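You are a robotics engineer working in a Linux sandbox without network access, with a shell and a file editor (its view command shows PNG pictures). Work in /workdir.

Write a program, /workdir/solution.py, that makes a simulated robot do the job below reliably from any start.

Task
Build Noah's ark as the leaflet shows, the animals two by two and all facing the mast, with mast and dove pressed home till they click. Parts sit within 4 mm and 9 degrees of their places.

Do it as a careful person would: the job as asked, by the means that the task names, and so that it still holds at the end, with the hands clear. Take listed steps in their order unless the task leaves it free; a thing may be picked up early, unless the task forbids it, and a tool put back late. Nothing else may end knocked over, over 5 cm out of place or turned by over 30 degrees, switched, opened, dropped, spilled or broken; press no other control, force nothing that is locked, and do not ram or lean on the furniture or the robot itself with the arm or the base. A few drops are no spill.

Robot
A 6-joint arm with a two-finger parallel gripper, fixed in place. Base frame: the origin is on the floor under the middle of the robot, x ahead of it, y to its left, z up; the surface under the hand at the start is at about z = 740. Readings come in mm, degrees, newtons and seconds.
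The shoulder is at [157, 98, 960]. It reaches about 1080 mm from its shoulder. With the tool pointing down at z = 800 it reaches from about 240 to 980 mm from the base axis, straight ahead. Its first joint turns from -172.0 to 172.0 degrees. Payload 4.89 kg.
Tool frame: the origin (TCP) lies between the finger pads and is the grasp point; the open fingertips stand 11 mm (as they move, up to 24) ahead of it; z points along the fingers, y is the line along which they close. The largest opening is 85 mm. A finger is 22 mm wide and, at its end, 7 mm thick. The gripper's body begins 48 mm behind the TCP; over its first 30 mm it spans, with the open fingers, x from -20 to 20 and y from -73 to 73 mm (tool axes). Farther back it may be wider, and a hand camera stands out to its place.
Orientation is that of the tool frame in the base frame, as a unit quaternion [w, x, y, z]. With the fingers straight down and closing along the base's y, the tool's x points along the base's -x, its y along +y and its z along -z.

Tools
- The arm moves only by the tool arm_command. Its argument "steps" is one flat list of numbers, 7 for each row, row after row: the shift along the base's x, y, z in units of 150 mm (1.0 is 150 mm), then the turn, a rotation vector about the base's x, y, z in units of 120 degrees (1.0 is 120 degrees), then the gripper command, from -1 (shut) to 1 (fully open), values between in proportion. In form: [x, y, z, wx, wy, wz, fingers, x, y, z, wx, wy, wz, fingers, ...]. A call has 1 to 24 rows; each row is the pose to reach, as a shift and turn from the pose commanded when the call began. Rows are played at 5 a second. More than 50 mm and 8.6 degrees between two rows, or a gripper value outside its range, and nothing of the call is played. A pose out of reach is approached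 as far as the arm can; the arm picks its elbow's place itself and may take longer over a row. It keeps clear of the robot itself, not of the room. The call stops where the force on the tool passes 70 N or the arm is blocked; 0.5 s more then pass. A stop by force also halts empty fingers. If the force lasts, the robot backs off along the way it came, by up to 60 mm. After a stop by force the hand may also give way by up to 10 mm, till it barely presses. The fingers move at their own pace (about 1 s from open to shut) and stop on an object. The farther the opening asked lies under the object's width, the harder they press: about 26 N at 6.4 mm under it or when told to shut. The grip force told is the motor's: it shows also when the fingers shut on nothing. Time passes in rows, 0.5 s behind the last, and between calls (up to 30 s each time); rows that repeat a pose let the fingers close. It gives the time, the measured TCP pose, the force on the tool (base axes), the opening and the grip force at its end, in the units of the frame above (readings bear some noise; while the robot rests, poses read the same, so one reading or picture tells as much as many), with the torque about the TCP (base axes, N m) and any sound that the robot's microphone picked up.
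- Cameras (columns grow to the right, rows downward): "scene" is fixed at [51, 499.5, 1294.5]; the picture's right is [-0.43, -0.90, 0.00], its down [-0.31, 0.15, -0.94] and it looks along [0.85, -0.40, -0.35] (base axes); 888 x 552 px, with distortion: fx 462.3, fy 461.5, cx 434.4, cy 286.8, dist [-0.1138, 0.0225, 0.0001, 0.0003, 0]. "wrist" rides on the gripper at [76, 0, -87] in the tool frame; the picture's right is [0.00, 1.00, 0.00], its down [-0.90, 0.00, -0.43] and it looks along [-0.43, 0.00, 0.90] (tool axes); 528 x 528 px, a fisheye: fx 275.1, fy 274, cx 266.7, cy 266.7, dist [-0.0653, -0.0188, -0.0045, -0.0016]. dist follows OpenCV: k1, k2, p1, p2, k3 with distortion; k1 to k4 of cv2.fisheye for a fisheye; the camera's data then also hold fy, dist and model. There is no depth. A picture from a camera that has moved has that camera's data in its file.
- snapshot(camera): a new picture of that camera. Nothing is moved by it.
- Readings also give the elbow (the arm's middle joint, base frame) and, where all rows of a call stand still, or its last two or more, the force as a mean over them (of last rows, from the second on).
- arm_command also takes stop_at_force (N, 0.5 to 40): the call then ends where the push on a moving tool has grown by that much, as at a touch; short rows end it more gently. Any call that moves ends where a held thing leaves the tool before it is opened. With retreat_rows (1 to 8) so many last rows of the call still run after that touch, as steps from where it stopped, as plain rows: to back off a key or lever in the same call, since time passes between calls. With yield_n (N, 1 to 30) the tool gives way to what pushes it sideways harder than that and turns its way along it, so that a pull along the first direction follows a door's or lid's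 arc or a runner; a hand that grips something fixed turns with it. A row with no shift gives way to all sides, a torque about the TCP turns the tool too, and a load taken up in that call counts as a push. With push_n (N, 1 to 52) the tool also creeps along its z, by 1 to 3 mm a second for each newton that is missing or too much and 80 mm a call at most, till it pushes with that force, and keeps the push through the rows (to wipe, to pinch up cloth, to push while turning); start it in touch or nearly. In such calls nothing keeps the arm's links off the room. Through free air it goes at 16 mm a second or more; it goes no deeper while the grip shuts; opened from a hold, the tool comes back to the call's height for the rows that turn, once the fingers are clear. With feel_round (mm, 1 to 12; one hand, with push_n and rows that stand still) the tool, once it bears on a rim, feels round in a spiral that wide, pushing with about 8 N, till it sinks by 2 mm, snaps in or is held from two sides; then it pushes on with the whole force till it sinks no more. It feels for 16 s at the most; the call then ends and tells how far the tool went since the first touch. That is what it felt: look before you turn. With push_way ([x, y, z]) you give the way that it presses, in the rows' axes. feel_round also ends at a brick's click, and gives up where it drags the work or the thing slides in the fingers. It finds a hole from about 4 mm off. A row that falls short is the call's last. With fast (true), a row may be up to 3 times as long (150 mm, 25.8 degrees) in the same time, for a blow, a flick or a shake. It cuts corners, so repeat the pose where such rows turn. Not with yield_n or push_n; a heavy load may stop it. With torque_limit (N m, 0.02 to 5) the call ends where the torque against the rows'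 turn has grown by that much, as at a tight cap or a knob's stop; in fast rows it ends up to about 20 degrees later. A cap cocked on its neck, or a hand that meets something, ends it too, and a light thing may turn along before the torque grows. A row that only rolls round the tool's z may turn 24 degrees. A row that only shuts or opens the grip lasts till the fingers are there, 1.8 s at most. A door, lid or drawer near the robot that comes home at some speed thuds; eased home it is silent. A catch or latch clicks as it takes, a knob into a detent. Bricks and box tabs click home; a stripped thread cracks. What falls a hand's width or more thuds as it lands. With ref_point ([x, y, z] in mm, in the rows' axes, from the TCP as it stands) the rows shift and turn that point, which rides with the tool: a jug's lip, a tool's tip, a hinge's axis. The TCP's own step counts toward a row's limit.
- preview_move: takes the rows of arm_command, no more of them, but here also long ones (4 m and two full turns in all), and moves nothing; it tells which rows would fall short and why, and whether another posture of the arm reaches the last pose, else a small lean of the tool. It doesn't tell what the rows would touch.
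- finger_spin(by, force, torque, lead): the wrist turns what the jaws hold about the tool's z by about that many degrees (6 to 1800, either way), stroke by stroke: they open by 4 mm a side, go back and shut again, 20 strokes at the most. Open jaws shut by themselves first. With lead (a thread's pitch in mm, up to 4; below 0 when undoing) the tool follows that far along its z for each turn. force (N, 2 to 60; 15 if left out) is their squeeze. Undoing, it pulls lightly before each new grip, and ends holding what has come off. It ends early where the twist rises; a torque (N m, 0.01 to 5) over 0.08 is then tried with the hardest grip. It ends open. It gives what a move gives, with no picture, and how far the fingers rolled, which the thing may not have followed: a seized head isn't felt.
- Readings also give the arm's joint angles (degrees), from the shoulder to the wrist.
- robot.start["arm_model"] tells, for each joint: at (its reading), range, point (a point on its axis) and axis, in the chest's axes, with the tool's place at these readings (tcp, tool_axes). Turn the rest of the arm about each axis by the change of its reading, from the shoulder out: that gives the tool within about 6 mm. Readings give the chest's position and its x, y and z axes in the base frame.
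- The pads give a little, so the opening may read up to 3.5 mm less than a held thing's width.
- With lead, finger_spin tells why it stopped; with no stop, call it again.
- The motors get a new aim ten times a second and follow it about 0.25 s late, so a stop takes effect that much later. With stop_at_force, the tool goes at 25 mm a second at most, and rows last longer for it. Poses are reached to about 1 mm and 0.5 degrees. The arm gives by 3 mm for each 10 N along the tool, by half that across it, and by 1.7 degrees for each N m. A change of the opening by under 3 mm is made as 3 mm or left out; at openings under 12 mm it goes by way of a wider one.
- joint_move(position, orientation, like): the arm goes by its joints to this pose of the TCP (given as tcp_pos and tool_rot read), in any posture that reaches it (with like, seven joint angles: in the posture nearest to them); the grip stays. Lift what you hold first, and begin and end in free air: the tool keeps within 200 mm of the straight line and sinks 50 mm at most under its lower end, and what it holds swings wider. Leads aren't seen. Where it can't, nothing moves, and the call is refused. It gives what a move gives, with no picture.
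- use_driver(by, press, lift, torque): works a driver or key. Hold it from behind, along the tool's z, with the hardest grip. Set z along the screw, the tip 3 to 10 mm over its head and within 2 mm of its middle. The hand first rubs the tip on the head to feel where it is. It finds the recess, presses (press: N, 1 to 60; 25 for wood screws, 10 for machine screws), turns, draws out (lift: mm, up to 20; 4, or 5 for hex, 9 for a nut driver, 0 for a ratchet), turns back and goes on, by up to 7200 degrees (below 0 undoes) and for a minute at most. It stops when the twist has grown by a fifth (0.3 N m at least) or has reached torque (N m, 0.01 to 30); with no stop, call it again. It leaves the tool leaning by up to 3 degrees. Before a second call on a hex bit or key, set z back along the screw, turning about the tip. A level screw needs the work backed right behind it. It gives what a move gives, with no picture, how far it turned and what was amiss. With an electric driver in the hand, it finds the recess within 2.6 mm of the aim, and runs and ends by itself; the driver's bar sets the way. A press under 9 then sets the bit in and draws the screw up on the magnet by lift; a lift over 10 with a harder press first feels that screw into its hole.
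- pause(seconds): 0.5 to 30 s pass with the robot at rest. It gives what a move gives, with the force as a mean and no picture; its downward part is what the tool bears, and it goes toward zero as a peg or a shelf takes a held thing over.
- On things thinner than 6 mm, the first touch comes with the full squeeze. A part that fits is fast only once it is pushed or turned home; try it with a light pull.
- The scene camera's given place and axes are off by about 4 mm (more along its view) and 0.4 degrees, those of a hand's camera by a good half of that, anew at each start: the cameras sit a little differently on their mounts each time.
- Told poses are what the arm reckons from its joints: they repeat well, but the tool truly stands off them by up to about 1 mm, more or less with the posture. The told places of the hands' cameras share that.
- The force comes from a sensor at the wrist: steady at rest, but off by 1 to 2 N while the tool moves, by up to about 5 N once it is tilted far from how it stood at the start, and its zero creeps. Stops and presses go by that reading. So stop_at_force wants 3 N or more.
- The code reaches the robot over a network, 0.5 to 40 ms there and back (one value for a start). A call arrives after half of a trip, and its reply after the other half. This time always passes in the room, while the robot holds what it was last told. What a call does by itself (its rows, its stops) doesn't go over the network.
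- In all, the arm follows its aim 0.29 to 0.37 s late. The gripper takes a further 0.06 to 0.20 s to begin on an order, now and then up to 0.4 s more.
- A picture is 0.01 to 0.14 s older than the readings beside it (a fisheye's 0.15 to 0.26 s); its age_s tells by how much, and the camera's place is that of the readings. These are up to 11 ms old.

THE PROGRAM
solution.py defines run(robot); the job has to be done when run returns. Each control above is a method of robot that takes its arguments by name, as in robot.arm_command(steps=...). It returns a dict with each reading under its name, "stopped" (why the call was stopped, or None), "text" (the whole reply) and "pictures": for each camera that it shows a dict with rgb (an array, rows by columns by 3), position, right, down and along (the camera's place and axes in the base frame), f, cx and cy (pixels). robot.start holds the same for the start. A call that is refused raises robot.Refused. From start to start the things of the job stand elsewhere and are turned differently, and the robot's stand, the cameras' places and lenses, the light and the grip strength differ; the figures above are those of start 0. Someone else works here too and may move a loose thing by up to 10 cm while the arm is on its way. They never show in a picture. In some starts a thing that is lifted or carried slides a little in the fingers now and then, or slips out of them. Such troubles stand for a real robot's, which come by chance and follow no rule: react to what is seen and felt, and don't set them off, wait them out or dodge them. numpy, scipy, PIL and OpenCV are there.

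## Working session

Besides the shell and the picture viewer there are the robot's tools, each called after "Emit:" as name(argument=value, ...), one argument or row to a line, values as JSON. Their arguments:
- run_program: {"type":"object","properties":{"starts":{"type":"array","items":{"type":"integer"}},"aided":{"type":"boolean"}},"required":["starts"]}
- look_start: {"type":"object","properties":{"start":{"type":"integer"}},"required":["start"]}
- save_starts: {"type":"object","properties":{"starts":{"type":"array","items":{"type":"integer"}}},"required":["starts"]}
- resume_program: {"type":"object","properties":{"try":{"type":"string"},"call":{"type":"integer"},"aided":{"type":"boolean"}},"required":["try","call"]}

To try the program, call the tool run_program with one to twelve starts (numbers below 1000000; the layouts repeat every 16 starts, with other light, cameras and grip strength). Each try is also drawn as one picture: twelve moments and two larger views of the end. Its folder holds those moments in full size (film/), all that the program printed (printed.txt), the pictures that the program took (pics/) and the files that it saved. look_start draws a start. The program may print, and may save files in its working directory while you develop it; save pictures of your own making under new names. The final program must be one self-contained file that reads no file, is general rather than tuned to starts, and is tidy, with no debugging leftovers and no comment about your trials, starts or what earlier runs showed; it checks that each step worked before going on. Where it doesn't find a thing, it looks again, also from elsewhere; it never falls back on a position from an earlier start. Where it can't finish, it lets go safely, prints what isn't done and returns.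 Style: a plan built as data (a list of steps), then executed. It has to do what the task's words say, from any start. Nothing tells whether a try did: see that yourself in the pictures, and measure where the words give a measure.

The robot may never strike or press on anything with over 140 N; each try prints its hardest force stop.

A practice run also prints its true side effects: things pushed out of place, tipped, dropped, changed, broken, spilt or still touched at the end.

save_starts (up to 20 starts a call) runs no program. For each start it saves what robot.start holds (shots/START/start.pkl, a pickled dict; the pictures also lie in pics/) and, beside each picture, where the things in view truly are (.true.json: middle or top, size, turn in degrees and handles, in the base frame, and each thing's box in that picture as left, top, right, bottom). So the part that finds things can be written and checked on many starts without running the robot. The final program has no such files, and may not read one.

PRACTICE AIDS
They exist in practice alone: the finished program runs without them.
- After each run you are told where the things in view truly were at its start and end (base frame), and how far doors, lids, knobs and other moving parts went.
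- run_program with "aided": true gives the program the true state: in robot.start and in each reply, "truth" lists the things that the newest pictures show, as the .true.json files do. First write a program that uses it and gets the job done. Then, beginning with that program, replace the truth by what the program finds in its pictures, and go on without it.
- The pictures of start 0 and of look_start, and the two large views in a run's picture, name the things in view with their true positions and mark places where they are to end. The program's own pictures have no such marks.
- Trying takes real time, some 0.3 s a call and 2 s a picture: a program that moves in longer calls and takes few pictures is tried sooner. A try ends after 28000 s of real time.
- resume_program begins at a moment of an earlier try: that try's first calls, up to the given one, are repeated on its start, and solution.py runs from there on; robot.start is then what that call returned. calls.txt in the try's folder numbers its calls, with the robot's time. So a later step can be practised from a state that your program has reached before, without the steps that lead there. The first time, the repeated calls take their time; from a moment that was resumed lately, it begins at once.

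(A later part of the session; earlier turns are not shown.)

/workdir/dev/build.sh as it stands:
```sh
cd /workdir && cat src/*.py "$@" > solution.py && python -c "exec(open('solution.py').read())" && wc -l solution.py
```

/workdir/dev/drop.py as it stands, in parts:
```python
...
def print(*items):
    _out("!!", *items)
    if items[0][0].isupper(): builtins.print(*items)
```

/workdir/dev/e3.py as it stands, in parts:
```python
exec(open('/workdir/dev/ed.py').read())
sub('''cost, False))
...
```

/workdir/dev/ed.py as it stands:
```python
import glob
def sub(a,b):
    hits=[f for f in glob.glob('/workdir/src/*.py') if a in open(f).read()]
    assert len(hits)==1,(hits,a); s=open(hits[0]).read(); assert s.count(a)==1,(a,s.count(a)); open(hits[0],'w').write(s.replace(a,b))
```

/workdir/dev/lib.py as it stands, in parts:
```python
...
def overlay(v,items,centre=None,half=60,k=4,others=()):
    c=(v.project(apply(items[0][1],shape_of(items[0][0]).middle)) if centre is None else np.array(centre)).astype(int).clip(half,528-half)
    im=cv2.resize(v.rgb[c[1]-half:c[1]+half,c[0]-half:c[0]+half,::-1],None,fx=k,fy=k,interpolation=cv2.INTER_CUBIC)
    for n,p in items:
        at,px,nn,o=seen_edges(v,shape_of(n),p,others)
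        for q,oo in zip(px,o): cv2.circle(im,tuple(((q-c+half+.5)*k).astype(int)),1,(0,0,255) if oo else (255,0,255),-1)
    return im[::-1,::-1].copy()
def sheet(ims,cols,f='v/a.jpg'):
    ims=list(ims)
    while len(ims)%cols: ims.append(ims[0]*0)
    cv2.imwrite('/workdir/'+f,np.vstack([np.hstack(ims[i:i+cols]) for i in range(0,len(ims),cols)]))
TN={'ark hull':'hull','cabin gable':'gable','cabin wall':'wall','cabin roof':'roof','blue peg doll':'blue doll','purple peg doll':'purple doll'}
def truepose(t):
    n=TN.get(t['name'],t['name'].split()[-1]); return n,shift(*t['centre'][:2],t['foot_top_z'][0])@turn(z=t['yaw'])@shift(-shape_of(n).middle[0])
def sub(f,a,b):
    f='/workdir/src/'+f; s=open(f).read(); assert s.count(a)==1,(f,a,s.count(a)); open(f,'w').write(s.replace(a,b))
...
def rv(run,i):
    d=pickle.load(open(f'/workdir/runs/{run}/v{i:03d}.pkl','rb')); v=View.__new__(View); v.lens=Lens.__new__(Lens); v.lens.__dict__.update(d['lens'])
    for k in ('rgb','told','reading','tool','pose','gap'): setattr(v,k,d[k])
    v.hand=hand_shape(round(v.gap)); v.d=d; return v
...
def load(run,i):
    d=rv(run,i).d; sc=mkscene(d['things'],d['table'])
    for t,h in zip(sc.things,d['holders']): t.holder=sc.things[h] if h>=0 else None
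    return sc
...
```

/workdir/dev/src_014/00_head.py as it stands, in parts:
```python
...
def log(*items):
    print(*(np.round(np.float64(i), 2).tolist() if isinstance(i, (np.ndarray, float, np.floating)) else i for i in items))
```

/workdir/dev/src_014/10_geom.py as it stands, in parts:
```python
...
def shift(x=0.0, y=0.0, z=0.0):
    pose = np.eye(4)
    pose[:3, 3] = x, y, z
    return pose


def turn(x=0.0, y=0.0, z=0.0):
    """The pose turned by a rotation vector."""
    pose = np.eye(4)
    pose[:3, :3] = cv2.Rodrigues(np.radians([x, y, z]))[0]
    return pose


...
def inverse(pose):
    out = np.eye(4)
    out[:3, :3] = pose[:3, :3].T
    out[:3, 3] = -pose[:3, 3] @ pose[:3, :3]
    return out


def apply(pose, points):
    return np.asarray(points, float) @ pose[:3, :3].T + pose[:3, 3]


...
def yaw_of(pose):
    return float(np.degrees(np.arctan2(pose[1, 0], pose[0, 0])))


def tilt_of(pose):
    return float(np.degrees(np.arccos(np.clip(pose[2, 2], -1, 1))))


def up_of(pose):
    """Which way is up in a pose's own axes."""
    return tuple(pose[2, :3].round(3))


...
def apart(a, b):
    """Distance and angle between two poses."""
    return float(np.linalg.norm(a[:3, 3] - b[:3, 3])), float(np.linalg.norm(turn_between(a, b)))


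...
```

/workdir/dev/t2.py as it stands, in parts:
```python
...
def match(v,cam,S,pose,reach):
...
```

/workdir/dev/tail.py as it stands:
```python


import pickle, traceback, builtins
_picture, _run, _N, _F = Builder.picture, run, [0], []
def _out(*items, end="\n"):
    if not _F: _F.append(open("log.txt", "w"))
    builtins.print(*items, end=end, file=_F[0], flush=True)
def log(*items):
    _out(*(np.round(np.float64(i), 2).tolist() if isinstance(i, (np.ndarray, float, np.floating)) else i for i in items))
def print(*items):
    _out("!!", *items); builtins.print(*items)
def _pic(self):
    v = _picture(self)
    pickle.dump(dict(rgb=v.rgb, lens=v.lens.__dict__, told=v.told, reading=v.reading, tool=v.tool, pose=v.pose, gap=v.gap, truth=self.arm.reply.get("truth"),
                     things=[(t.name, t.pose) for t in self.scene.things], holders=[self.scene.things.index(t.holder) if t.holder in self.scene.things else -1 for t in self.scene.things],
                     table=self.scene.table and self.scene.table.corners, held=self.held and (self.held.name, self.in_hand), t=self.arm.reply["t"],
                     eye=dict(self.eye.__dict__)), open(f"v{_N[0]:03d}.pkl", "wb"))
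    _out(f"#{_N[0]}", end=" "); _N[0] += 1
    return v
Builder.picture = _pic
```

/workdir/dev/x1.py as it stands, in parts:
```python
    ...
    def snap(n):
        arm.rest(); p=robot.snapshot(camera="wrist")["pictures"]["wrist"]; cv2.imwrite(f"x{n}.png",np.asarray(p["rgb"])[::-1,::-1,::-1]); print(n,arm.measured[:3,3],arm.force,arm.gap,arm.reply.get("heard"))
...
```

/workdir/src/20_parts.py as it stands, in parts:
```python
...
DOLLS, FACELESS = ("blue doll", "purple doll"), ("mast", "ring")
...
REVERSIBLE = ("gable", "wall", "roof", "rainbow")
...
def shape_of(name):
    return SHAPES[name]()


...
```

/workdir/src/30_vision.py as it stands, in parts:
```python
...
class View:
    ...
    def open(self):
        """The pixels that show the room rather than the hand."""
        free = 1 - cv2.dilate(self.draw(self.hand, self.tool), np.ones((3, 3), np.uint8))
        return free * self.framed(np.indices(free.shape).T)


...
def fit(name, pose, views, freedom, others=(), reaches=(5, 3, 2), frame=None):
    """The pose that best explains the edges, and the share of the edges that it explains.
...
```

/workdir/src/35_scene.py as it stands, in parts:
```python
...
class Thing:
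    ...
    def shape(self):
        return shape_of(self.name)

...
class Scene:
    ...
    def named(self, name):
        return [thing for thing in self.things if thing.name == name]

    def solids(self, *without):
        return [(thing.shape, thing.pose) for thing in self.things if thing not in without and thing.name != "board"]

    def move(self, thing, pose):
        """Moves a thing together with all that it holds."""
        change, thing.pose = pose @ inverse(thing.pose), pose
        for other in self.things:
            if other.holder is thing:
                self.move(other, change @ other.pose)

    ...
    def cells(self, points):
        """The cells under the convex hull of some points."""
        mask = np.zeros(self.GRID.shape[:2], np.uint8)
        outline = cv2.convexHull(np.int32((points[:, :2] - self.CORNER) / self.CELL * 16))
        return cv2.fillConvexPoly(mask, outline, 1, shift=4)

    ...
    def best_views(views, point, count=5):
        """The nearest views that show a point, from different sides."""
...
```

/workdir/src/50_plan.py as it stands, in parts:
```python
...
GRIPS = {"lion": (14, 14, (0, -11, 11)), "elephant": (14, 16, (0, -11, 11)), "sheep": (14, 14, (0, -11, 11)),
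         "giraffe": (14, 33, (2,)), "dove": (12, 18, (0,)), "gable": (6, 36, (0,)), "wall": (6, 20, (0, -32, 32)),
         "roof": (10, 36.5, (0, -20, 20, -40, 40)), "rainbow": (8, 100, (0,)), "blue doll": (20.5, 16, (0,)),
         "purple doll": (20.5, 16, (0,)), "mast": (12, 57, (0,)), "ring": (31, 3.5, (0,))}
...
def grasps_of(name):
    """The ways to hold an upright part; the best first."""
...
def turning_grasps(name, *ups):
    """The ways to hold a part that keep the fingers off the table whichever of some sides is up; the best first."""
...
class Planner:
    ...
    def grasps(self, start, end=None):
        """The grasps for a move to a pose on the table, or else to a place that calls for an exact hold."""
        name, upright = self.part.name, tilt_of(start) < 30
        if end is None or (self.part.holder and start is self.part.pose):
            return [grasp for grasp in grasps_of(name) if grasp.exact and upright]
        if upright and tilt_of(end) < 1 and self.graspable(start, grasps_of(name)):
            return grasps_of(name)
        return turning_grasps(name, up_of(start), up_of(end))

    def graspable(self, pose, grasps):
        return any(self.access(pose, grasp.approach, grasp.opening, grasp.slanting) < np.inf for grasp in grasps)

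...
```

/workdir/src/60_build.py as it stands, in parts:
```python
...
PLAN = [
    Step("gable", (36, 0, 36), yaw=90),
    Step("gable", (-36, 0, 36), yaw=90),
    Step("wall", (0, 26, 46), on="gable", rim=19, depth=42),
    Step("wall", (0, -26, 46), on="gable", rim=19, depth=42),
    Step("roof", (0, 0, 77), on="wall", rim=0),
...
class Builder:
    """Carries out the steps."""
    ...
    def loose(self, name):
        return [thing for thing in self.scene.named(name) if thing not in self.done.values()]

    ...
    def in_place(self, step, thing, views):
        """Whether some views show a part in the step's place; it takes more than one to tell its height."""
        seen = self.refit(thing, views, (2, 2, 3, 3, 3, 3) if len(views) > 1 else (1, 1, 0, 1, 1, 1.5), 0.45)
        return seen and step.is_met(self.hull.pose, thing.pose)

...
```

Emit:
run_program(
  starts=[41,42,43,44,45,46],
  aided=true,
)

```text
start 41: the program ran to its end; ended at 1744 s after 891 calls; force stops 0; side effects: none; picture: runs/017_start41/film.png
truly, at the start (base frame, mm): ark hull middle [843.0, 64.0, 763.0], turned -87.0 degrees; cabin gable middle [687.0, 392.0, 782.0], turned -87.0 degrees; cabin wall middle [742.0, 396.0, 764.0], turned -87.0 degrees; cabin gable middle [797.0, 399.0, 782.0], turned -87.0 degrees; cabin wall middle [851.0, 402.0, 764.0], turned -87.0 degrees; cabin roof middle [856.0, -243.0, 766.0], turned -92.0 degrees; wooden sheep middle [697.0, 117.0, 760.0], turned -80.0 degrees; wooden giraffe middle [953.0, 229.0, 782.0], turned 82.0 degrees; wooden lion middle [616.0, -145.0, 764.0], turned -64.0 degrees; wooden elephant middle [711.0, 16.0, 764.0], turned -103.0 degrees; wooden lion middle [595.0, 265.0, 764.0], turned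 -103.0 degrees; wooden elephant middle [651.0, 129.0, 764.0], turned -87.0 degrees; wooden sheep middle [599.0, 90.0, 760.0], turned 172.0 degrees; wooden giraffe middle [710.0, 189.0, 782.0], turned -107.0 degrees; blue peg doll middle [698.0, -223.0, 767.0], turned 89.0 degrees; purple peg doll middle [690.0, -60.0, 767.0], turned 29.0 degrees
truly, at the end (base frame, mm): ark hull middle [848.0, 62.0, 763.0], turned -87.0 degrees; cabin gable middle [846.0, 99.0, 813.0], turned 3.0 degrees; cabin wall middle [874.0, 64.0, 805.0], turned 93.0 degrees; cabin gable middle [849.0, 26.0, 813.0], turned 3.0 degrees; cabin wall middle [821.0, 62.0, 805.0], turned -87.0 degrees; cabin roof middle [848.0, 61.0, 844.0], turned 93.0 degrees; wooden sheep middle [814.0, 201.0, 796.0], turned -87.0 degrees; wooden giraffe middle [825.0, -29.0, 818.0], turned -87.0 degrees; wooden lion middle [827.0, -80.0, 800.0], turned -87.0 degrees; wooden elephant middle [870.0, 150.0, 800.0], turned -86.0 degrees; wooden lion middle [881.0, -77.0, 800.0], turned -87.0 degrees; wooden elephant middle [817.0, 148.0, 800.0], turned -87.0 degrees; wooden sheep middle [868.0, 202.0, 796.0], turned -87.0 degrees; wooden giraffe middle [879.0, -27.0, 818.0], turned -87.0 degrees; blue peg doll middle [817.0, 247.0, 803.0], turned -87.0 degrees; purple peg doll middle [860.0, 250.0, 803.0], turned -87.0 degrees
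The ark is built.

start 42: the program ran to its end; ended at 1205 s after 623 calls; force stops 0; side effects: none; picture: runs/017_start42/film.png
truly, at the start (base frame, mm): ark hull middle [714.0, 255.0, 763.0], turned -45.0 degrees; cabin gable middle [388.0, 438.0, 782.0], turned -42.0 degrees; cabin wall middle [425.0, 479.0, 764.0], turned -42.0 degrees; cabin gable middle [462.0, 520.0, 782.0], turned -42.0 degrees; cabin wall middle [499.0, 561.0, 764.0], turned -42.0 degrees; cabin roof middle [972.0, -6.0, 766.0], turned 39.0 degrees; wooden sheep middle [385.0, 282.0, 760.0], turned -108.0 degrees; wooden giraffe middle [352.0, 326.0, 782.0], turned 152.0 degrees; wooden lion middle [765.0, -58.0, 764.0], turned 94.0 degrees; wooden elephant middle [471.0, 310.0, 764.0], turned 154.0 degrees; wooden lion middle [626.0, 145.0, 764.0], turned 24.0 degrees; wooden elephant middle [531.0, 198.0, 764.0], turned 47.0 degrees; wooden sheep middle [668.0, 25.0, 760.0], turned 24.0 degrees; wooden giraffe middle [739.0, -154.0, 782.0], turned -34.0 degrees; blue peg doll middle [701.0, 63.0, 767.0], turned -60.0 degrees; purple peg doll middle [820.0, -192.0, 767.0], turned 143.0 degrees
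truly, at the end (base frame, mm): ark hull middle [714.0, 255.0, 763.0], turned -45.0 degrees; cabin gable middle [740.0, 229.0, 813.0], turned 45.0 degrees; cabin wall middle [733.0, 273.0, 805.0], turned -45.0 degrees; cabin gable middle [689.0, 280.0, 813.0], turned 45.0 degrees; cabin wall middle [697.0, 236.0, 805.0], turned -45.0 degrees; cabin roof middle [714.0, 255.0, 843.0], turned -45.0 degrees; wooden sheep middle [596.0, 334.0, 796.0], turned -45.0 degrees; wooden giraffe middle [797.0, 210.0, 818.0], turned -45.0 degrees; wooden lion middle [833.0, 174.0, 800.0], turned -45.0 degrees; wooden elephant middle [634.0, 297.0, 800.0], turned -45.0 degrees; wooden lion middle [795.0, 136.0, 800.0], turned -45.0 degrees; wooden elephant middle [672.0, 336.0, 800.0], turned -45.0 degrees; wooden sheep middle [635.0, 373.0, 796.0], turned -45.0 degrees; wooden giraffe middle [759.0, 172.0, 818.0], turned -45.0 degrees; blue peg doll middle [567.0, 371.0, 803.0], turned -43.0 degrees; purple peg doll middle [597.0, 402.0, 803.0], turned -45.0 degrees
The ark is built.

start 43: the program ran to its end; ended at 1325 s after 683 calls; force stops 0; side effects: none; picture: runs/017_start43/film.png
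truly, at the start (base frame, mm): ark hull middle [660.0, 394.0, 763.0], turned -47.0 degrees; cabin gable middle [239.0, 544.0, 782.0], turned -53.0 degrees; cabin wall middle [283.0, 577.0, 764.0], turned -53.0 degrees; cabin gable middle [327.0, 610.0, 782.0], turned -53.0 degrees; cabin wall middle [371.0, 643.0, 764.0], turned -53.0 degrees; cabin roof middle [873.0, 140.0, 766.0], turned 132.0 degrees; wooden sheep middle [642.0, 197.0, 760.0], turned -144.0 degrees; wooden giraffe middle [495.0, 389.0, 782.0], turned -34.0 degrees; wooden lion middle [377.0, 385.0, 764.0], turned 49.0 degrees; wooden elephant middle [414.0, 347.0, 764.0], turned 12.0 degrees; wooden lion middle [497.0, 272.0, 764.0], turned 8.0 degrees; wooden elephant middle [374.0, 293.0, 764.0], turned 108.0 degrees; wooden sheep middle [572.0, 236.0, 760.0], turned 39.0 degrees; wooden giraffe middle [637.0, 111.0, 782.0], turned -151.0 degrees; blue peg doll middle [810.0, 12.0, 767.0], turned -123.0 degrees; purple peg doll middle [950.0, 34.0, 767.0], turned -130.0 degrees
truly, at the end (base frame, mm): ark hull middle [659.0, 394.0, 763.0], turned -47.0 degrees; cabin gable middle [635.0, 420.0, 813.0], turned 43.0 degrees; cabin wall middle [679.0, 410.0, 805.0], turned -47.0 degrees; cabin wall middle [641.0, 375.0, 805.0], turned -47.0 degrees; cabin roof middle [658.0, 394.0, 844.0], turned -47.0 degrees; wooden sheep middle [544.0, 478.0, 796.0], turned -47.0 degrees; wooden giraffe middle [741.0, 346.0, 818.0], turned -47.0 degrees; wooden lion middle [735.0, 272.0, 800.0], turned -47.0 degrees; wooden elephant middle [580.0, 439.0, 800.0], turned -47.0 degrees; wooden lion middle [775.0, 309.0, 800.0], turned -47.0 degrees; wooden elephant middle [619.0, 476.0, 800.0], turned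 -47.0 degrees; wooden sheep middle [584.0, 515.0, 796.0], turned -47.0 degrees; wooden giraffe middle [701.0, 309.0, 818.0], turned -47.0 degrees; blue peg doll middle [517.0, 516.0, 803.0], turned -44.0 degrees; purple peg doll middle [547.0, 545.0, 803.0], turned -47.0 degrees; lookout ring middle [787.0, 257.0, 866.0], turned 99.0 degrees
The ark is built.

start 44: the program ran to its end; ended at 1637 s after 765 calls; force stops 0; side effects: none; picture: runs/017_start44/film.png
truly, at the start (base frame, mm): ark hull middle [650.0, 359.0, 763.0], turned -46.0 degrees; cabin gable middle [265.0, 547.0, 782.0], turned -68.0 degrees; cabin wall middle [316.0, 567.0, 764.0], turned -68.0 degrees; cabin gable middle [367.0, 588.0, 782.0], turned -68.0 degrees; cabin wall middle [418.0, 608.0, 764.0], turned -68.0 degrees; cabin roof middle [922.0, 165.0, 766.0], turned -23.0 degrees; wooden sheep middle [381.0, 379.0, 760.0], turned -129.0 degrees; wooden giraffe middle [491.0, 216.0, 782.0], turned 149.0 degrees; wooden lion middle [459.0, 377.0, 764.0], turned 85.0 degrees; wooden elephant middle [504.0, 311.0, 764.0], turned 88.0 degrees; wooden lion middle [683.0, 14.0, 764.0], turned 29.0 degrees; wooden elephant middle [540.0, 256.0, 764.0], turned 143.0 degrees; wooden sheep middle [698.0, 137.0, 760.0], turned 132.0 degrees; wooden giraffe middle [989.0, -25.0, 782.0], turned 128.0 degrees; blue peg doll middle [760.0, 46.0, 767.0], turned 100.0 degrees; purple peg doll middle [852.0, 82.0, 767.0], turned -63.0 degrees
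truly, at the end (base frame, mm): ark hull middle [650.0, 359.0, 763.0], turned -46.0 degrees; cabin wall middle [631.0, 341.0, 805.0], turned -46.0 degrees; cabin gable middle [625.0, 385.0, 813.0], turned -136.0 degrees; cabin wall middle [669.0, 377.0, 805.0], turned -46.0 degrees; cabin roof middle [650.0, 359.0, 843.0], turned 134.0 degrees; wooden sheep middle [572.0, 477.0, 796.0], turned -46.0 degrees; wooden giraffe middle [727.0, 308.0, 818.0], turned -46.0 degrees; wooden lion middle [716.0, 290.0, 810.0], turned -26.0 degrees; wooden elephant middle [570.0, 403.0, 800.0], turned -46.0 degrees; wooden lion middle [768.0, 276.0, 800.0], turned -46.0 degrees; wooden elephant middle [608.0, 440.0, 800.0], turned -46.0 degrees; wooden sheep middle [534.0, 441.0, 796.0], turned -46.0 degrees; wooden giraffe middle [694.0, 275.0, 818.0], turned -46.0 degrees; blue peg doll middle [505.0, 479.0, 803.0], turned -45.0 degrees; purple peg doll middle [535.0, 508.0, 803.0], turned -47.0 degrees; lookout ring middle [780.0, 225.0, 866.0], turned -14.0 degrees
Not in place: giraffe, lion

start 45: the program ran to its end; ended at 1751 s after 877 calls; force stops 0; side effects: none; picture: runs/017_start45/film.png
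truly, at the start (base frame, mm): ark hull middle [792.0, 399.0, 763.0], turned -46.0 degrees; cabin gable middle [386.0, 537.0, 782.0], turned -47.0 degrees; cabin wall middle [426.0, 574.0, 764.0], turned -47.0 degrees; cabin gable middle [466.0, 612.0, 782.0], turned -47.0 degrees; cabin wall middle [506.0, 649.0, 764.0], turned -47.0 degrees; cabin roof middle [1102.0, 58.0, 766.0], turned 5.0 degrees; wooden sheep middle [566.0, 267.0, 760.0], turned -54.0 degrees; wooden giraffe middle [626.0, 332.0, 782.0], turned -108.0 degrees; wooden lion middle [757.0, 258.0, 764.0], turned -60.0 degrees; wooden elephant middle [707.0, 141.0, 764.0], turned 137.0 degrees; wooden lion middle [651.0, 216.0, 764.0], turned 98.0 degrees; wooden elephant middle [687.0, 268.0, 764.0], turned 34.0 degrees; wooden sheep middle [591.0, 445.0, 760.0], turned 113.0 degrees; wooden giraffe middle [815.0, 82.0, 782.0], turned -24.0 degrees; blue peg doll middle [959.0, 184.0, 767.0], turned -171.0 degrees; purple peg doll middle [914.0, 103.0, 767.0], turned 0.0 degrees
truly, at the end (base frame, mm): ark hull middle [792.0, 399.0, 763.0], turned -46.0 degrees; cabin gable middle [767.0, 425.0, 813.0], turned -136.0 degrees; cabin wall middle [810.0, 417.0, 805.0], turned -46.0 degrees; cabin wall middle [773.0, 381.0, 805.0], turned -46.0 degrees; cabin roof middle [793.0, 398.0, 843.0], turned -46.0 degrees; wooden sheep middle [715.0, 518.0, 796.0], turned -46.0 degrees; wooden giraffe middle [875.0, 352.0, 818.0], turned -46.0 degrees; wooden lion middle [909.0, 315.0, 800.0], turned -46.0 degrees; wooden elephant middle [712.0, 443.0, 800.0], turned -46.0 degrees; wooden lion middle [871.0, 278.0, 800.0], turned -46.0 degrees; wooden elephant middle [751.0, 480.0, 800.0], turned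 -46.0 degrees; wooden sheep middle [676.0, 480.0, 796.0], turned -46.0 degrees; wooden giraffe middle [841.0, 319.0, 818.0], turned -46.0 degrees; blue peg doll middle [648.0, 518.0, 803.0], turned -47.0 degrees; purple peg doll middle [677.0, 548.0, 803.0], turned -47.0 degrees; lookout ring middle [921.0, 264.0, 866.0], turned 159.0 degrees
The ark is built.

start 46: the program ran to its end; ended at 1450 s after 746 calls; force stops 0; side effects: none; picture: runs/017_start46/film.png
truly, at the start (base frame, mm): ark hull middle [700.0, 343.0, 763.0], turned -48.0 degrees; cabin gable middle [374.0, 489.0, 782.0], turned -30.0 degrees; cabin wall middle [401.0, 537.0, 764.0], turned -30.0 degrees; cabin gable middle [428.0, 584.0, 782.0], turned -30.0 degrees; cabin wall middle [456.0, 632.0, 764.0], turned -30.0 degrees; cabin roof middle [1029.0, 60.0, 766.0], turned 60.0 degrees; wooden sheep middle [584.0, 258.0, 760.0], turned 104.0 degrees; wooden giraffe middle [500.0, 348.0, 782.0], turned 102.0 degrees; wooden lion middle [536.0, 195.0, 764.0], turned -164.0 degrees; wooden elephant middle [338.0, 374.0, 764.0], turned -52.0 degrees; wooden lion middle [825.0, -114.0, 764.0], turned -55.0 degrees; wooden elephant middle [700.0, 160.0, 764.0], turned 5.0 degrees; wooden sheep middle [649.0, 221.0, 760.0], turned -180.0 degrees; wooden giraffe middle [761.0, 77.0, 782.0], turned 92.0 degrees; blue peg doll middle [618.0, 52.0, 767.0], turned 76.0 degrees; purple peg doll middle [905.0, -97.0, 767.0], turned -21.0 degrees
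truly, at the end (base frame, mm): ark hull middle [702.0, 346.0, 763.0], turned -49.0 degrees; cabin wall middle [722.0, 363.0, 805.0], turned 131.0 degrees; cabin gable middle [679.0, 373.0, 813.0], turned 41.0 degrees; cabin wall middle [683.0, 328.0, 805.0], turned -49.0 degrees; cabin roof middle [702.0, 346.0, 843.0], turned -49.0 degrees; wooden sheep middle [631.0, 469.0, 796.0], turned -49.0 degrees; wooden giraffe middle [741.0, 260.0, 818.0], turned -49.0 degrees; wooden lion middle [815.0, 256.0, 800.0], turned -49.0 degrees; wooden elephant middle [666.0, 430.0, 800.0], turned -49.0 degrees; wooden lion middle [775.0, 222.0, 800.0], turned -49.0 degrees; wooden elephant middle [625.0, 394.0, 800.0], turned -49.0 degrees; wooden sheep middle [591.0, 434.0, 796.0], turned -49.0 degrees; wooden giraffe middle [782.0, 295.0, 818.0], turned -49.0 degrees; blue peg doll middle [564.0, 473.0, 803.0], turned -49.0 degrees; purple peg doll middle [596.0, 501.0, 803.0], turned -47.0 degrees; lookout ring middle [825.0, 205.0, 866.0], turned 155.0 degrees
The ark is built.
```

```bash
cd /workdir; python dev/dr.py 017 | cut -c1-700
```

```text
== 017_start41
OK  gable:w6c0->SEAT | #16 | LOST gable [766,209,841] | #17 .. | found gable [784,304,758] -77 [-0.35,-0.94,0] 0.9 | gable:w74c19->[692,563,743][0,-1,0] | #20 | LOST gable [784,304,758] | !! gable: the fingers missed it | #21 .. | found gable [794,304,757] -73 [-0.34,-0.94,0] 0.85 | gable:w74c9->[667,577,743][0,-1,0] | #24 | #25 | gable:w76c13->[660,550,740][0,0,1] | #26 | #27 | gable:w6c0->SEAT | #28 | #29 | #30 | placed gable [-0.25,0.02,0] 0.46
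OK  wall:w6c0->SEAT | #34 | LOST wall [878,59,883] | #35 .. | found wall [879,49,830] 89 [0.34,-0.01,0.94] 0.92 | placed gable [4,-0.06,1.4] 8 | !! gable: it is out of place | LOST gable [852,18,814] | placed gable [0.35,-0.38,1.7] 0.72 | #38 .. | found gable [852,18,814] 0.68 [0.01,0.14,0.99] 0.81 | placed gable [0.38,-0.43,1.6] 0.83
OK  giraffe:w14c0->SEAT | #71 | LOST giraffe [827,-27,841] | #72 .. found giraffe [857,-56,793] -101 [0,-1,0] 0.84 | placed roof [-4,-0.06,2.1] 0.36 | !! roof: it is out of place | LOST roof [851,66,846] | placed giraffe [-0.63,-0.13,1.9] 0.64 | #75 .. found roof [851,66,845] -88 [0,0,1] 0.97 | placed giraffe [-0.75,0.16,1.8] 1.4
recovered: wall giraffe lion sheep sheep* blue doll mast dove rainbow
== 017_start42
recovered: wall roof giraffe giraffe lion purple doll dove
== 017_start43
recovered: gable roof giraffe lion lion sheep* purple doll ring
== 017_start44
FAIL  in the way ['giraffe'] | !! lion: there is no way to grasp it
recovered: gable wall giraffe elephant elephant lion sheep purple doll giraffe*
== 017_start45
recovered: gable gable giraffe lion sheep sheep* purple doll blue doll dove
== 017_start46
OK  #84 | #85 | #86 | purple doll:w20c0->SEAT | #87 | LOST purple doll [886,72,918] | #88 .. found purple doll [931,-118,750] -176 [1,0,0] 0.94 | purple doll:w54c1.1->[838,-25,750][1,0,0] | #91 | #92 | purple doll:w20c8->[815,-15,740][0,0,1] | #93 LOST purple doll [815,-10,750] | !! purple doll: it is not where it was seen | #94 .. found purple doll [823,1.2,750] -33 [1,0,0] 0.96 | purple doll:w20c8->[815,-15,740][0,0,1] | #97 | #98 | #99 | #100 | purple doll:w20c0->SEAT | #101 | #102 | #103 | placed purple doll [0.34,0.25,0] 0.25
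recovered: wall giraffe elephant elephant sheep dove rainbow
53 1
```

```bash
cd /workdir && grep -B1 "placed giraffe" runs/017_start45/log.txt | grep -v "^--" | cut -c1-120; cat > /tmp/a.py <<'E'
exec(open('/workdir/dev/lib.py').read())
run='017_start45'; n=len(glob.glob(f'runs/{run}/v*.pkl'))
last=None
for k in range(n):
    d=rv(run,k).d; g=[np.round(t['centre']).tolist() for t in d['truth'] or [] if 'giraffe' in t['name'] and t['centre'][2]>800 and abs(t['centre'][0]-838)<10 and abs(t['centre'][1]-317)<10]
    if g and g!=last: print(k,d['t'],g,d['held'] and d['held'][0]); last=g
vs=[rv(run,k) for k in range(n-4,n)]; sc=load(run,n-1); hull=sc.things[0]
for t in sc.named('giraffe'):
    b=sc.best_views(vs,t.middle)
    for fr,re in (((2,2,3,3,3,3),(6,3,2)),((4,4,6,6,6,6),(14,10,8,6,4,3,2))):
        p,s=fit(t.name,t.pose,b,fr,sc.solids(t),re); print(len(b),round(s,2),(inverse(t.pose)@p)[:3,3],np.round(apart(p,t.pose),1))
ims=[overlay(v,[(t.name,t.pose) for t in sc.named('giraffe')],half=80,k=2) for v in vs]
run='017_start44'; n=len(glob.glob(f'runs/{run}/v*.pkl'));vs=[rv(run,k) for k in range(n-4,n)]; sc=load(run,n-1)
sheet(ims+[overlay(v,[(t.name,t.pose) for t in sc.named('lion')[::-1]],half=80,k=2) for v in vs],4)
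E
timeout 400 python /tmp/a.py | head -50
```

```text
#56    refit giraffe [-0.4, 0.45, 0.07] [0.19, 1.33, 0.06] 0.87
   placed giraffe [0.57, 0.31, 0.06] 1.35
#59    refit giraffe [-0.66, -1.08, 0.08] [-0.52, 1.49, 0.24] 0.9
   placed giraffe [0.43, -0.7, 0.06] 1.59
   refit giraffe [0.24, 0.05, 1.62] [0.35, -1.21, -0.21] 0.83
   placed giraffe [-0.04, 0.1, 1.68] 0.57
   refit giraffe [0.61, 1.49, 0.07] [1.36, -0.34, -0.36] 0.48
   placed giraffe [0.79, -0.2, 0.1] 1.43
58 593.0 [[835.0, 315.0, 853.0]] giraffe
59 605.9 [[835.0, 315.0, 818.0]] None
125 1331.7 [[840.0, 320.0, 818.0]] None
148 1532.5 [[841.0, 319.0, 818.0]] None
3 0.83 [0.22 0.28 1.62] [1.7 1.3]
3 0.83 [0.21 0.29 1.64] [1.7 1.3]
4 0.47 [0.52 1.66 0.1 ] [1.7 1.6]
4 0.51 [-0.19 -1.   -1.43] [ 1.8 10.3]
```

View /workdir/v/a.jpg

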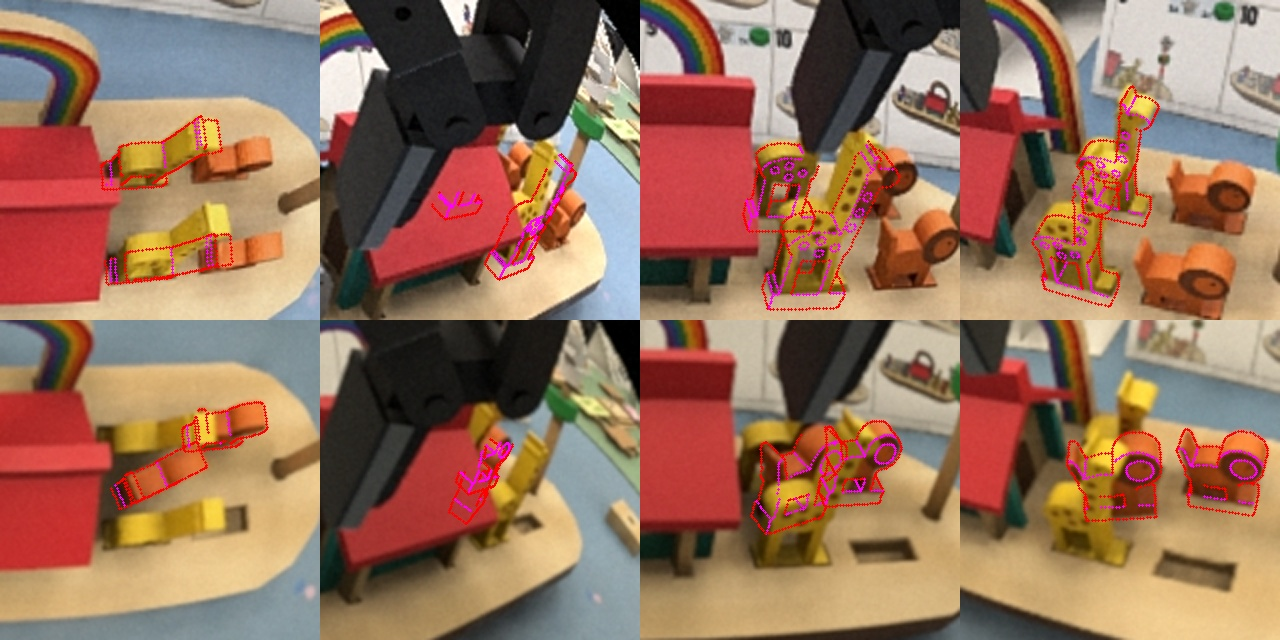

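```bash
cd /workdir && sed -n '/#122 /,/#126 /p' runs/017_start45/log.txt | cut -c1-140; python - <<'E'
import re,glob,collections,numpy as np
d=collections.defaultdict(list)
for f in glob.glob('runs/01[567]*/log.txt')+glob.glob('runs/00[89]*/log.txt'):
    for l in open(f):
        m=re.match(r'(#\d+ )?   refit (.*?) \[.* (\S+)$',l)
        if m and not m[1] and m[2]!='hull': d[m[2]].append(float(m[3]))
for k,v in d.items(): print(k,len(v),np.sort(v)[:6],np.median(v))
E
cat > /tmp/a.py <<'E'
exec(open('/workdir/dev/lib.py').read())
run='016_start35'; n=len(glob.glob(f'runs/{run}/v*.pkl'))
last=None
for k in range(n):
    d=rv(run,k).d; g=[np.round(t['centre']).tolist() for t in d['truth'] or [] if 'giraffe' in t['name'] and t['centre'][2]>800 and abs(t['centre'][0]-739)<10 and abs(t['centre'][1]-282)<10]
    if g and g!=last: print(k,d['t'],g,d['held'] and d['held'][0]); last=g
E
python /tmp/a.py
```

```text
#122    refit purple doll [0.36, -0.39, -0.0] [0.08, 0.41, 0.0] 0.88
   placed purple doll [0.55, -0.43, -0.0] 0.42
#123    refit blue doll [1.72, 0.8, 0.0] [-0.0, 0.0, 0.0] 0.96
   eyes 0 0.51 187.29
blue doll t 1300.9 grasp [2.11, -2.11, 42.08] 20.5 1.5 [647.32, 520.18, 775.77] [0.0, -0.0, 1.0] True
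#124    refit blue doll [3.14, -0.32, 0.0] [0.0, 0.0, -0.0] 0.98
   grip 20.8 20.5 [1.49, 1.13, -1.86] [0.04, 0.87, -0.31]
DROPPED blue doll 18 44
LOST blue doll [812.76, 350.48, 931.92]
!! blue doll: it is not in the fingers
#125 #126 #127 #128 #129 #130 #131 #132 #133 #134 #135 #136 #137 #138   found blue doll [864.8, 286.29, 823.03] 54.26 [0.93, -0.0, -0.38] 0.
gable 87 [0.56 0.58 0.62 0.63 0.66 0.68] 0.84
wall 82 [0.62 0.65 0.66 0.67 0.69 0.69] 0.875
roof 55 [0.79 0.87 0.88 0.88 0.88 0.89] 0.91
giraffe 86 [0.48 0.5  0.53 0.74 0.75 0.76] 0.83
elephant 84 [0.71 0.72 0.73 0.74 0.74 0.74] 0.79
lion 75 [0.74 0.75 0.75 0.75 0.75 0.76] 0.8
sheep 75 [0.75 0.75 0.75 0.75 0.76 0.77] 0.81
purple doll 37 [0.86 0.88 0.92 0.93 0.94 0.94] 0.96
blue doll 36 [0.83 0.83 0.83 0.84 0.84 0.85] 0.88
mast 41 [0.77 0.84 0.84 0.84 0.84 0.85] 0.93
ring 28 [0.89 0.9  0.91 0.93 0.93 0.94] 0.95
dove 34 [0.77 0.77 0.77 0.78 0.78 0.78] 0.815
rainbow 47 [0.81 0.82 0.83 0.84 0.87 0.87] 0.94
rack 20 [0.82 0.84 0.84 0.86 0.86 0.87] 0.9299999999999999
46 426.8 [[738.0, 279.0, 853.0]] giraffe
47 434.9 [[737.0, 279.0, 818.0]] None
49 465.9 [[742.0, 284.0, 818.0]] None
```

```bash
cd /workdir && cat > /tmp/e.py <<'E'
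exec(open('/workdir/dev/ed.py').read())
sub('''        if end is None or (self.part.holder and start is self.part.pose):
            return [grasp for grasp in grasps_of(name) if grasp.exact and upright]
        if upright and tilt_of(end) < 1 and self.graspable(start, grasps_of(name)):
            return grasps_of(name)
        return turning_grasps(name, up_of(start), up_of(end))
''','''        if end is None:
            return [grasp for grasp in grasps_of(name) if grasp.exact and upright]
        may_twist = start is not self.part.pose or not self.part.holder
        plain = [grasp for grasp in grasps_of(name) if may_twist or grasp.exact]
        if upright and tilt_of(end) < 1 and self.graspable(start, plain):
            return plain
        turning = turning_grasps(name, up_of(start), up_of(end))
        return [grasp for grasp in turning if may_twist or grasp.approach is grasp.tool]
''')
sub('''(1, 1, 0, 1, 1, 1.5), 0.45)''','''(1, 1, 0, 1, 1, 1.5), 0.6)''')
E
python /tmp/e.py; grep -h "found ring" runs/01[0-9]*/log.txt | grep -v "\[-\?0.0, -\?0.0, 1.0\]" | sed 's/.*found//' | cut -c1-100; grep -c "DROPPED ring" runs/01*/log.txt | grep -v ":0" | tr '\n' ' '; python - <<'E'
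exec(open('/workdir/dev/lib.py').read())
import re,collections
d=rv('017_start43',len(glob.glob('runs/017_start43/v*.pkl'))-1).d
print([t for t in d['truth'] if 'ring' in t['name']], d['truth'][5])
d=collections.defaultdict(list)
for f in glob.glob('runs/01[567]*/log.txt'):
    L=open(f).read().split('\n')
    for l,n in zip(L,L[1:]):
        m=re.match(r'(#\d+ )   refit (.*?) \[.* (\S+)$',l)
        if m and 'placed' in n: d[m[2]].append(float(m[3]))
print({k:np.sort(v)[:2].tolist() for k,v in d.items()})
E
```

```text
 ring [851.34, -514.08, 747.99] -2.81 [-0.0, 0.0, -1.0] 0.97
runs/012_start19/log.txt:1 runs/013_start17/log.txt:1 runs/016_start35/log.txt:1 runs/016_start37/log.txt:1 runs/016_start38/log.txt:1 runs/016_start40/log.txt:1 runs/017_start43/log.txt:1 [] {'name': 'cabin roof', 'centre': [658.0, 394.0, 844.0], 'size': [108.0, 88.0, 53.0], 'yaw': -47.0, 'tilt': 0, 'foot_top_z': [817.0, 870.0]}
{'gable': [0.45, 0.71], 'wall': [0.92, 0.93], 'roof': [0.89, 0.93], 'giraffe': [0.72, 0.75], 'elephant': [0.68, 0.7], 'lion': [0.72, 0.77], 'sheep': [0.76, 0.82], 'purple doll': [0.72, 0.73], 'blue doll': [0.68, 0.68], 'mast': [0.8, 0.83], 'ring': [0.97, 0.98], 'dove': [0.71, 0.75], 'rainbow': [0.37, 0.46]}
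```

```bash
cd /workdir && python - <<'E'
s=open('dev/tail.py').read()
s=s.replace("    v = _picture(self)\n","""    snap, got = self.robot.snapshot, {}
    class R:
        def snapshot(_, **kw):
            got.update(snap(**kw)); return got
    robot, self.robot = self.robot, R()
    try: v = _picture(self)
    finally: self.robot = robot
""").replace('truth=self.arm.reply.get("truth"),','truth=self.arm.reply.get("truth"), truth2=got.get("truth"),')
open('dev/tail.py','w').write(s)
E
cat > dev/move.py <<'E'


import random
ROUNDS = 1
_advance, _R, _MOVED = Builder.advance, [], set()
def _adv(self, step):
    if not _R: _R.append(random.Random(int(self.eye.mount[0, 3] * 1000)))
    R, sc = _R[0], self.scene
    if step not in _MOVED and self.loose(step.part):
        _MOVED.add(step)
        part = self.loose(step.part)[0]
        r = R.random()
        thing = self.hull if r < 0.15 else (part.holder or part) if r < 0.5 or step.part == "mast" else None
        if thing:
            free = sc.cells(sc.table.corners)
            for t in sc.things:
                if t is not thing and t.holder is not thing: free &= 1 - cv2.dilate(sc.cells(apply(t.pose, t.shape.corners)), None, iterations=2)
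            for k in range(600):
                d = turn(z=R.uniform(0, 360))[:3, 0] * R.uniform(50 if k < 300 else 15, 100)
                pose = shift(*d) @ thing.pose @ turn(z=R.uniform(-15, 15) * (k % 2))
                if not (sc.cells(apply(pose, thing.shape.corners)) > free).any():
                    log("FAKE MOVE", thing.name, d, apart(pose, thing.pose)[1]); sc.move(thing, pose); break
    return _advance(self, step)
Builder.advance = _adv
def print(*items):
    _out("!!", *items)
    if items[0][0].isupper(): builtins.print(*items)
E
cat > dev/chk.py <<'E'
# true end errors from the last views' truth: python dev/chk.py 017
exec(open('/workdir/dev/lib.py').read())
for r in sorted(glob.glob(f'/workdir/runs/{sys.argv[1]}*')):
    run=r.split('/')[-1]; n=len(glob.glob(r+'/v*.pkl')); seen={}
    for k in range(n-4,n):
        d=rv(run,k).d
        for t in (d['truth'] or [])+(d.get('truth2') or []): seen[(t['name'],tuple(np.round(np.array(t['centre'])/4)))]=t
    H=[t for t in seen.values() if t['name']=='ark hull']
    if not H: print(run,'no truth'); continue
    hull=truepose(H[0])[1]; own=load(run,n-1).things[0].pose; hull[:3,:3]=turn(z=yaw_of(own))[:3,:3]; out=[]; names=set()
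    for t in seen.values():
        nm=TN.get(t['name'],t['name'].split()[-1])
        if nm not in GRIPS: continue
        names.add(nm); c=apply(inverse(hull),t['centre'])
        st=min((s for s in PLAN if s.part==nm),key=lambda s:np.linalg.norm(c-s.at-shape_of(nm).middle)); e=np.linalg.norm(c-st.at-shape_of(nm).middle)
        ev=180 if nm in REVERSIBLE else 360; a=0 if nm in FACELESS else abs((t['yaw']-yaw_of(hull)-st.yaw+ev/2)%ev-ev/2)
        out.append((max(e/4,np.hypot(a,t['tilt'])/9),f"{nm} {e:.1f}mm {a:.0f}/{t['tilt']}deg"))
    print(run,len(out),'unseen:',sorted(set(GRIPS)-names),'worst:',*[o[1]+';' for o in sorted(out,reverse=True)[:2]])
E
python dev/chk.py 015; sh dev/build.sh dev/tail.py dev/move.py
```

```text
015_start23 15 unseen: ['dove', 'mast', 'rainbow', 'ring'] worst: blue doll 0.4mm 4/0deg; lion 1.3mm 0/0deg;
015_start24 15 unseen: ['dove', 'mast', 'rainbow', 'ring'] worst: wall 1.4mm 0/0deg; wall 1.3mm 0/0deg;
015_start25 15 unseen: ['dove', 'mast', 'rainbow', 'ring'] worst: roof 1.5mm 1/0deg; elephant 1.4mm 1/0deg;
015_start26 15 unseen: ['dove', 'mast', 'rainbow', 'ring'] worst: blue doll 0.6mm 4/0deg; wall 1.6mm 0/0deg;
015_start27 15 unseen: ['dove', 'mast', 'rainbow', 'ring'] worst: purple doll 1.1mm 2/0deg; blue doll 1.0mm 2/0deg;
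015_start28 15 unseen: ['dove', 'mast', 'rainbow', 'ring'] worst: sheep 1.2mm 0/0deg; roof 1.1mm 0/0deg;
015_start29 15 unseen: ['dove', 'mast', 'rainbow', 'ring'] worst: roof 1.5mm 0/0deg; lion 1.3mm 0/0deg;
015_start30 15 unseen: ['dove', 'mast', 'rainbow', 'ring'] worst: roof 1.1mm 1/0deg; giraffe 1.0mm 0/0deg;
015_start31 15 unseen: ['dove', 'mast', 'rainbow', 'ring'] worst: wall 1.3mm 0/0deg; giraffe 1.1mm 0/0deg;
015_start32 15 unseen: ['dove', 'mast', 'rainbow', 'ring'] worst: wall 1.5mm 0/0deg; elephant 1.4mm 0/0deg;
015_start33 15 unseen: ['dove', 'mast', 'rainbow', 'ring'] worst: roof 1.1mm 1/0deg; wall 1.1mm 0/0deg;
015_start34 15 unseen: ['dove', 'mast', 'rainbow', 'ring'] worst: blue doll 1.6mm 2/0deg; roof 1.5mm 0/0deg;
2065 solution.py
```

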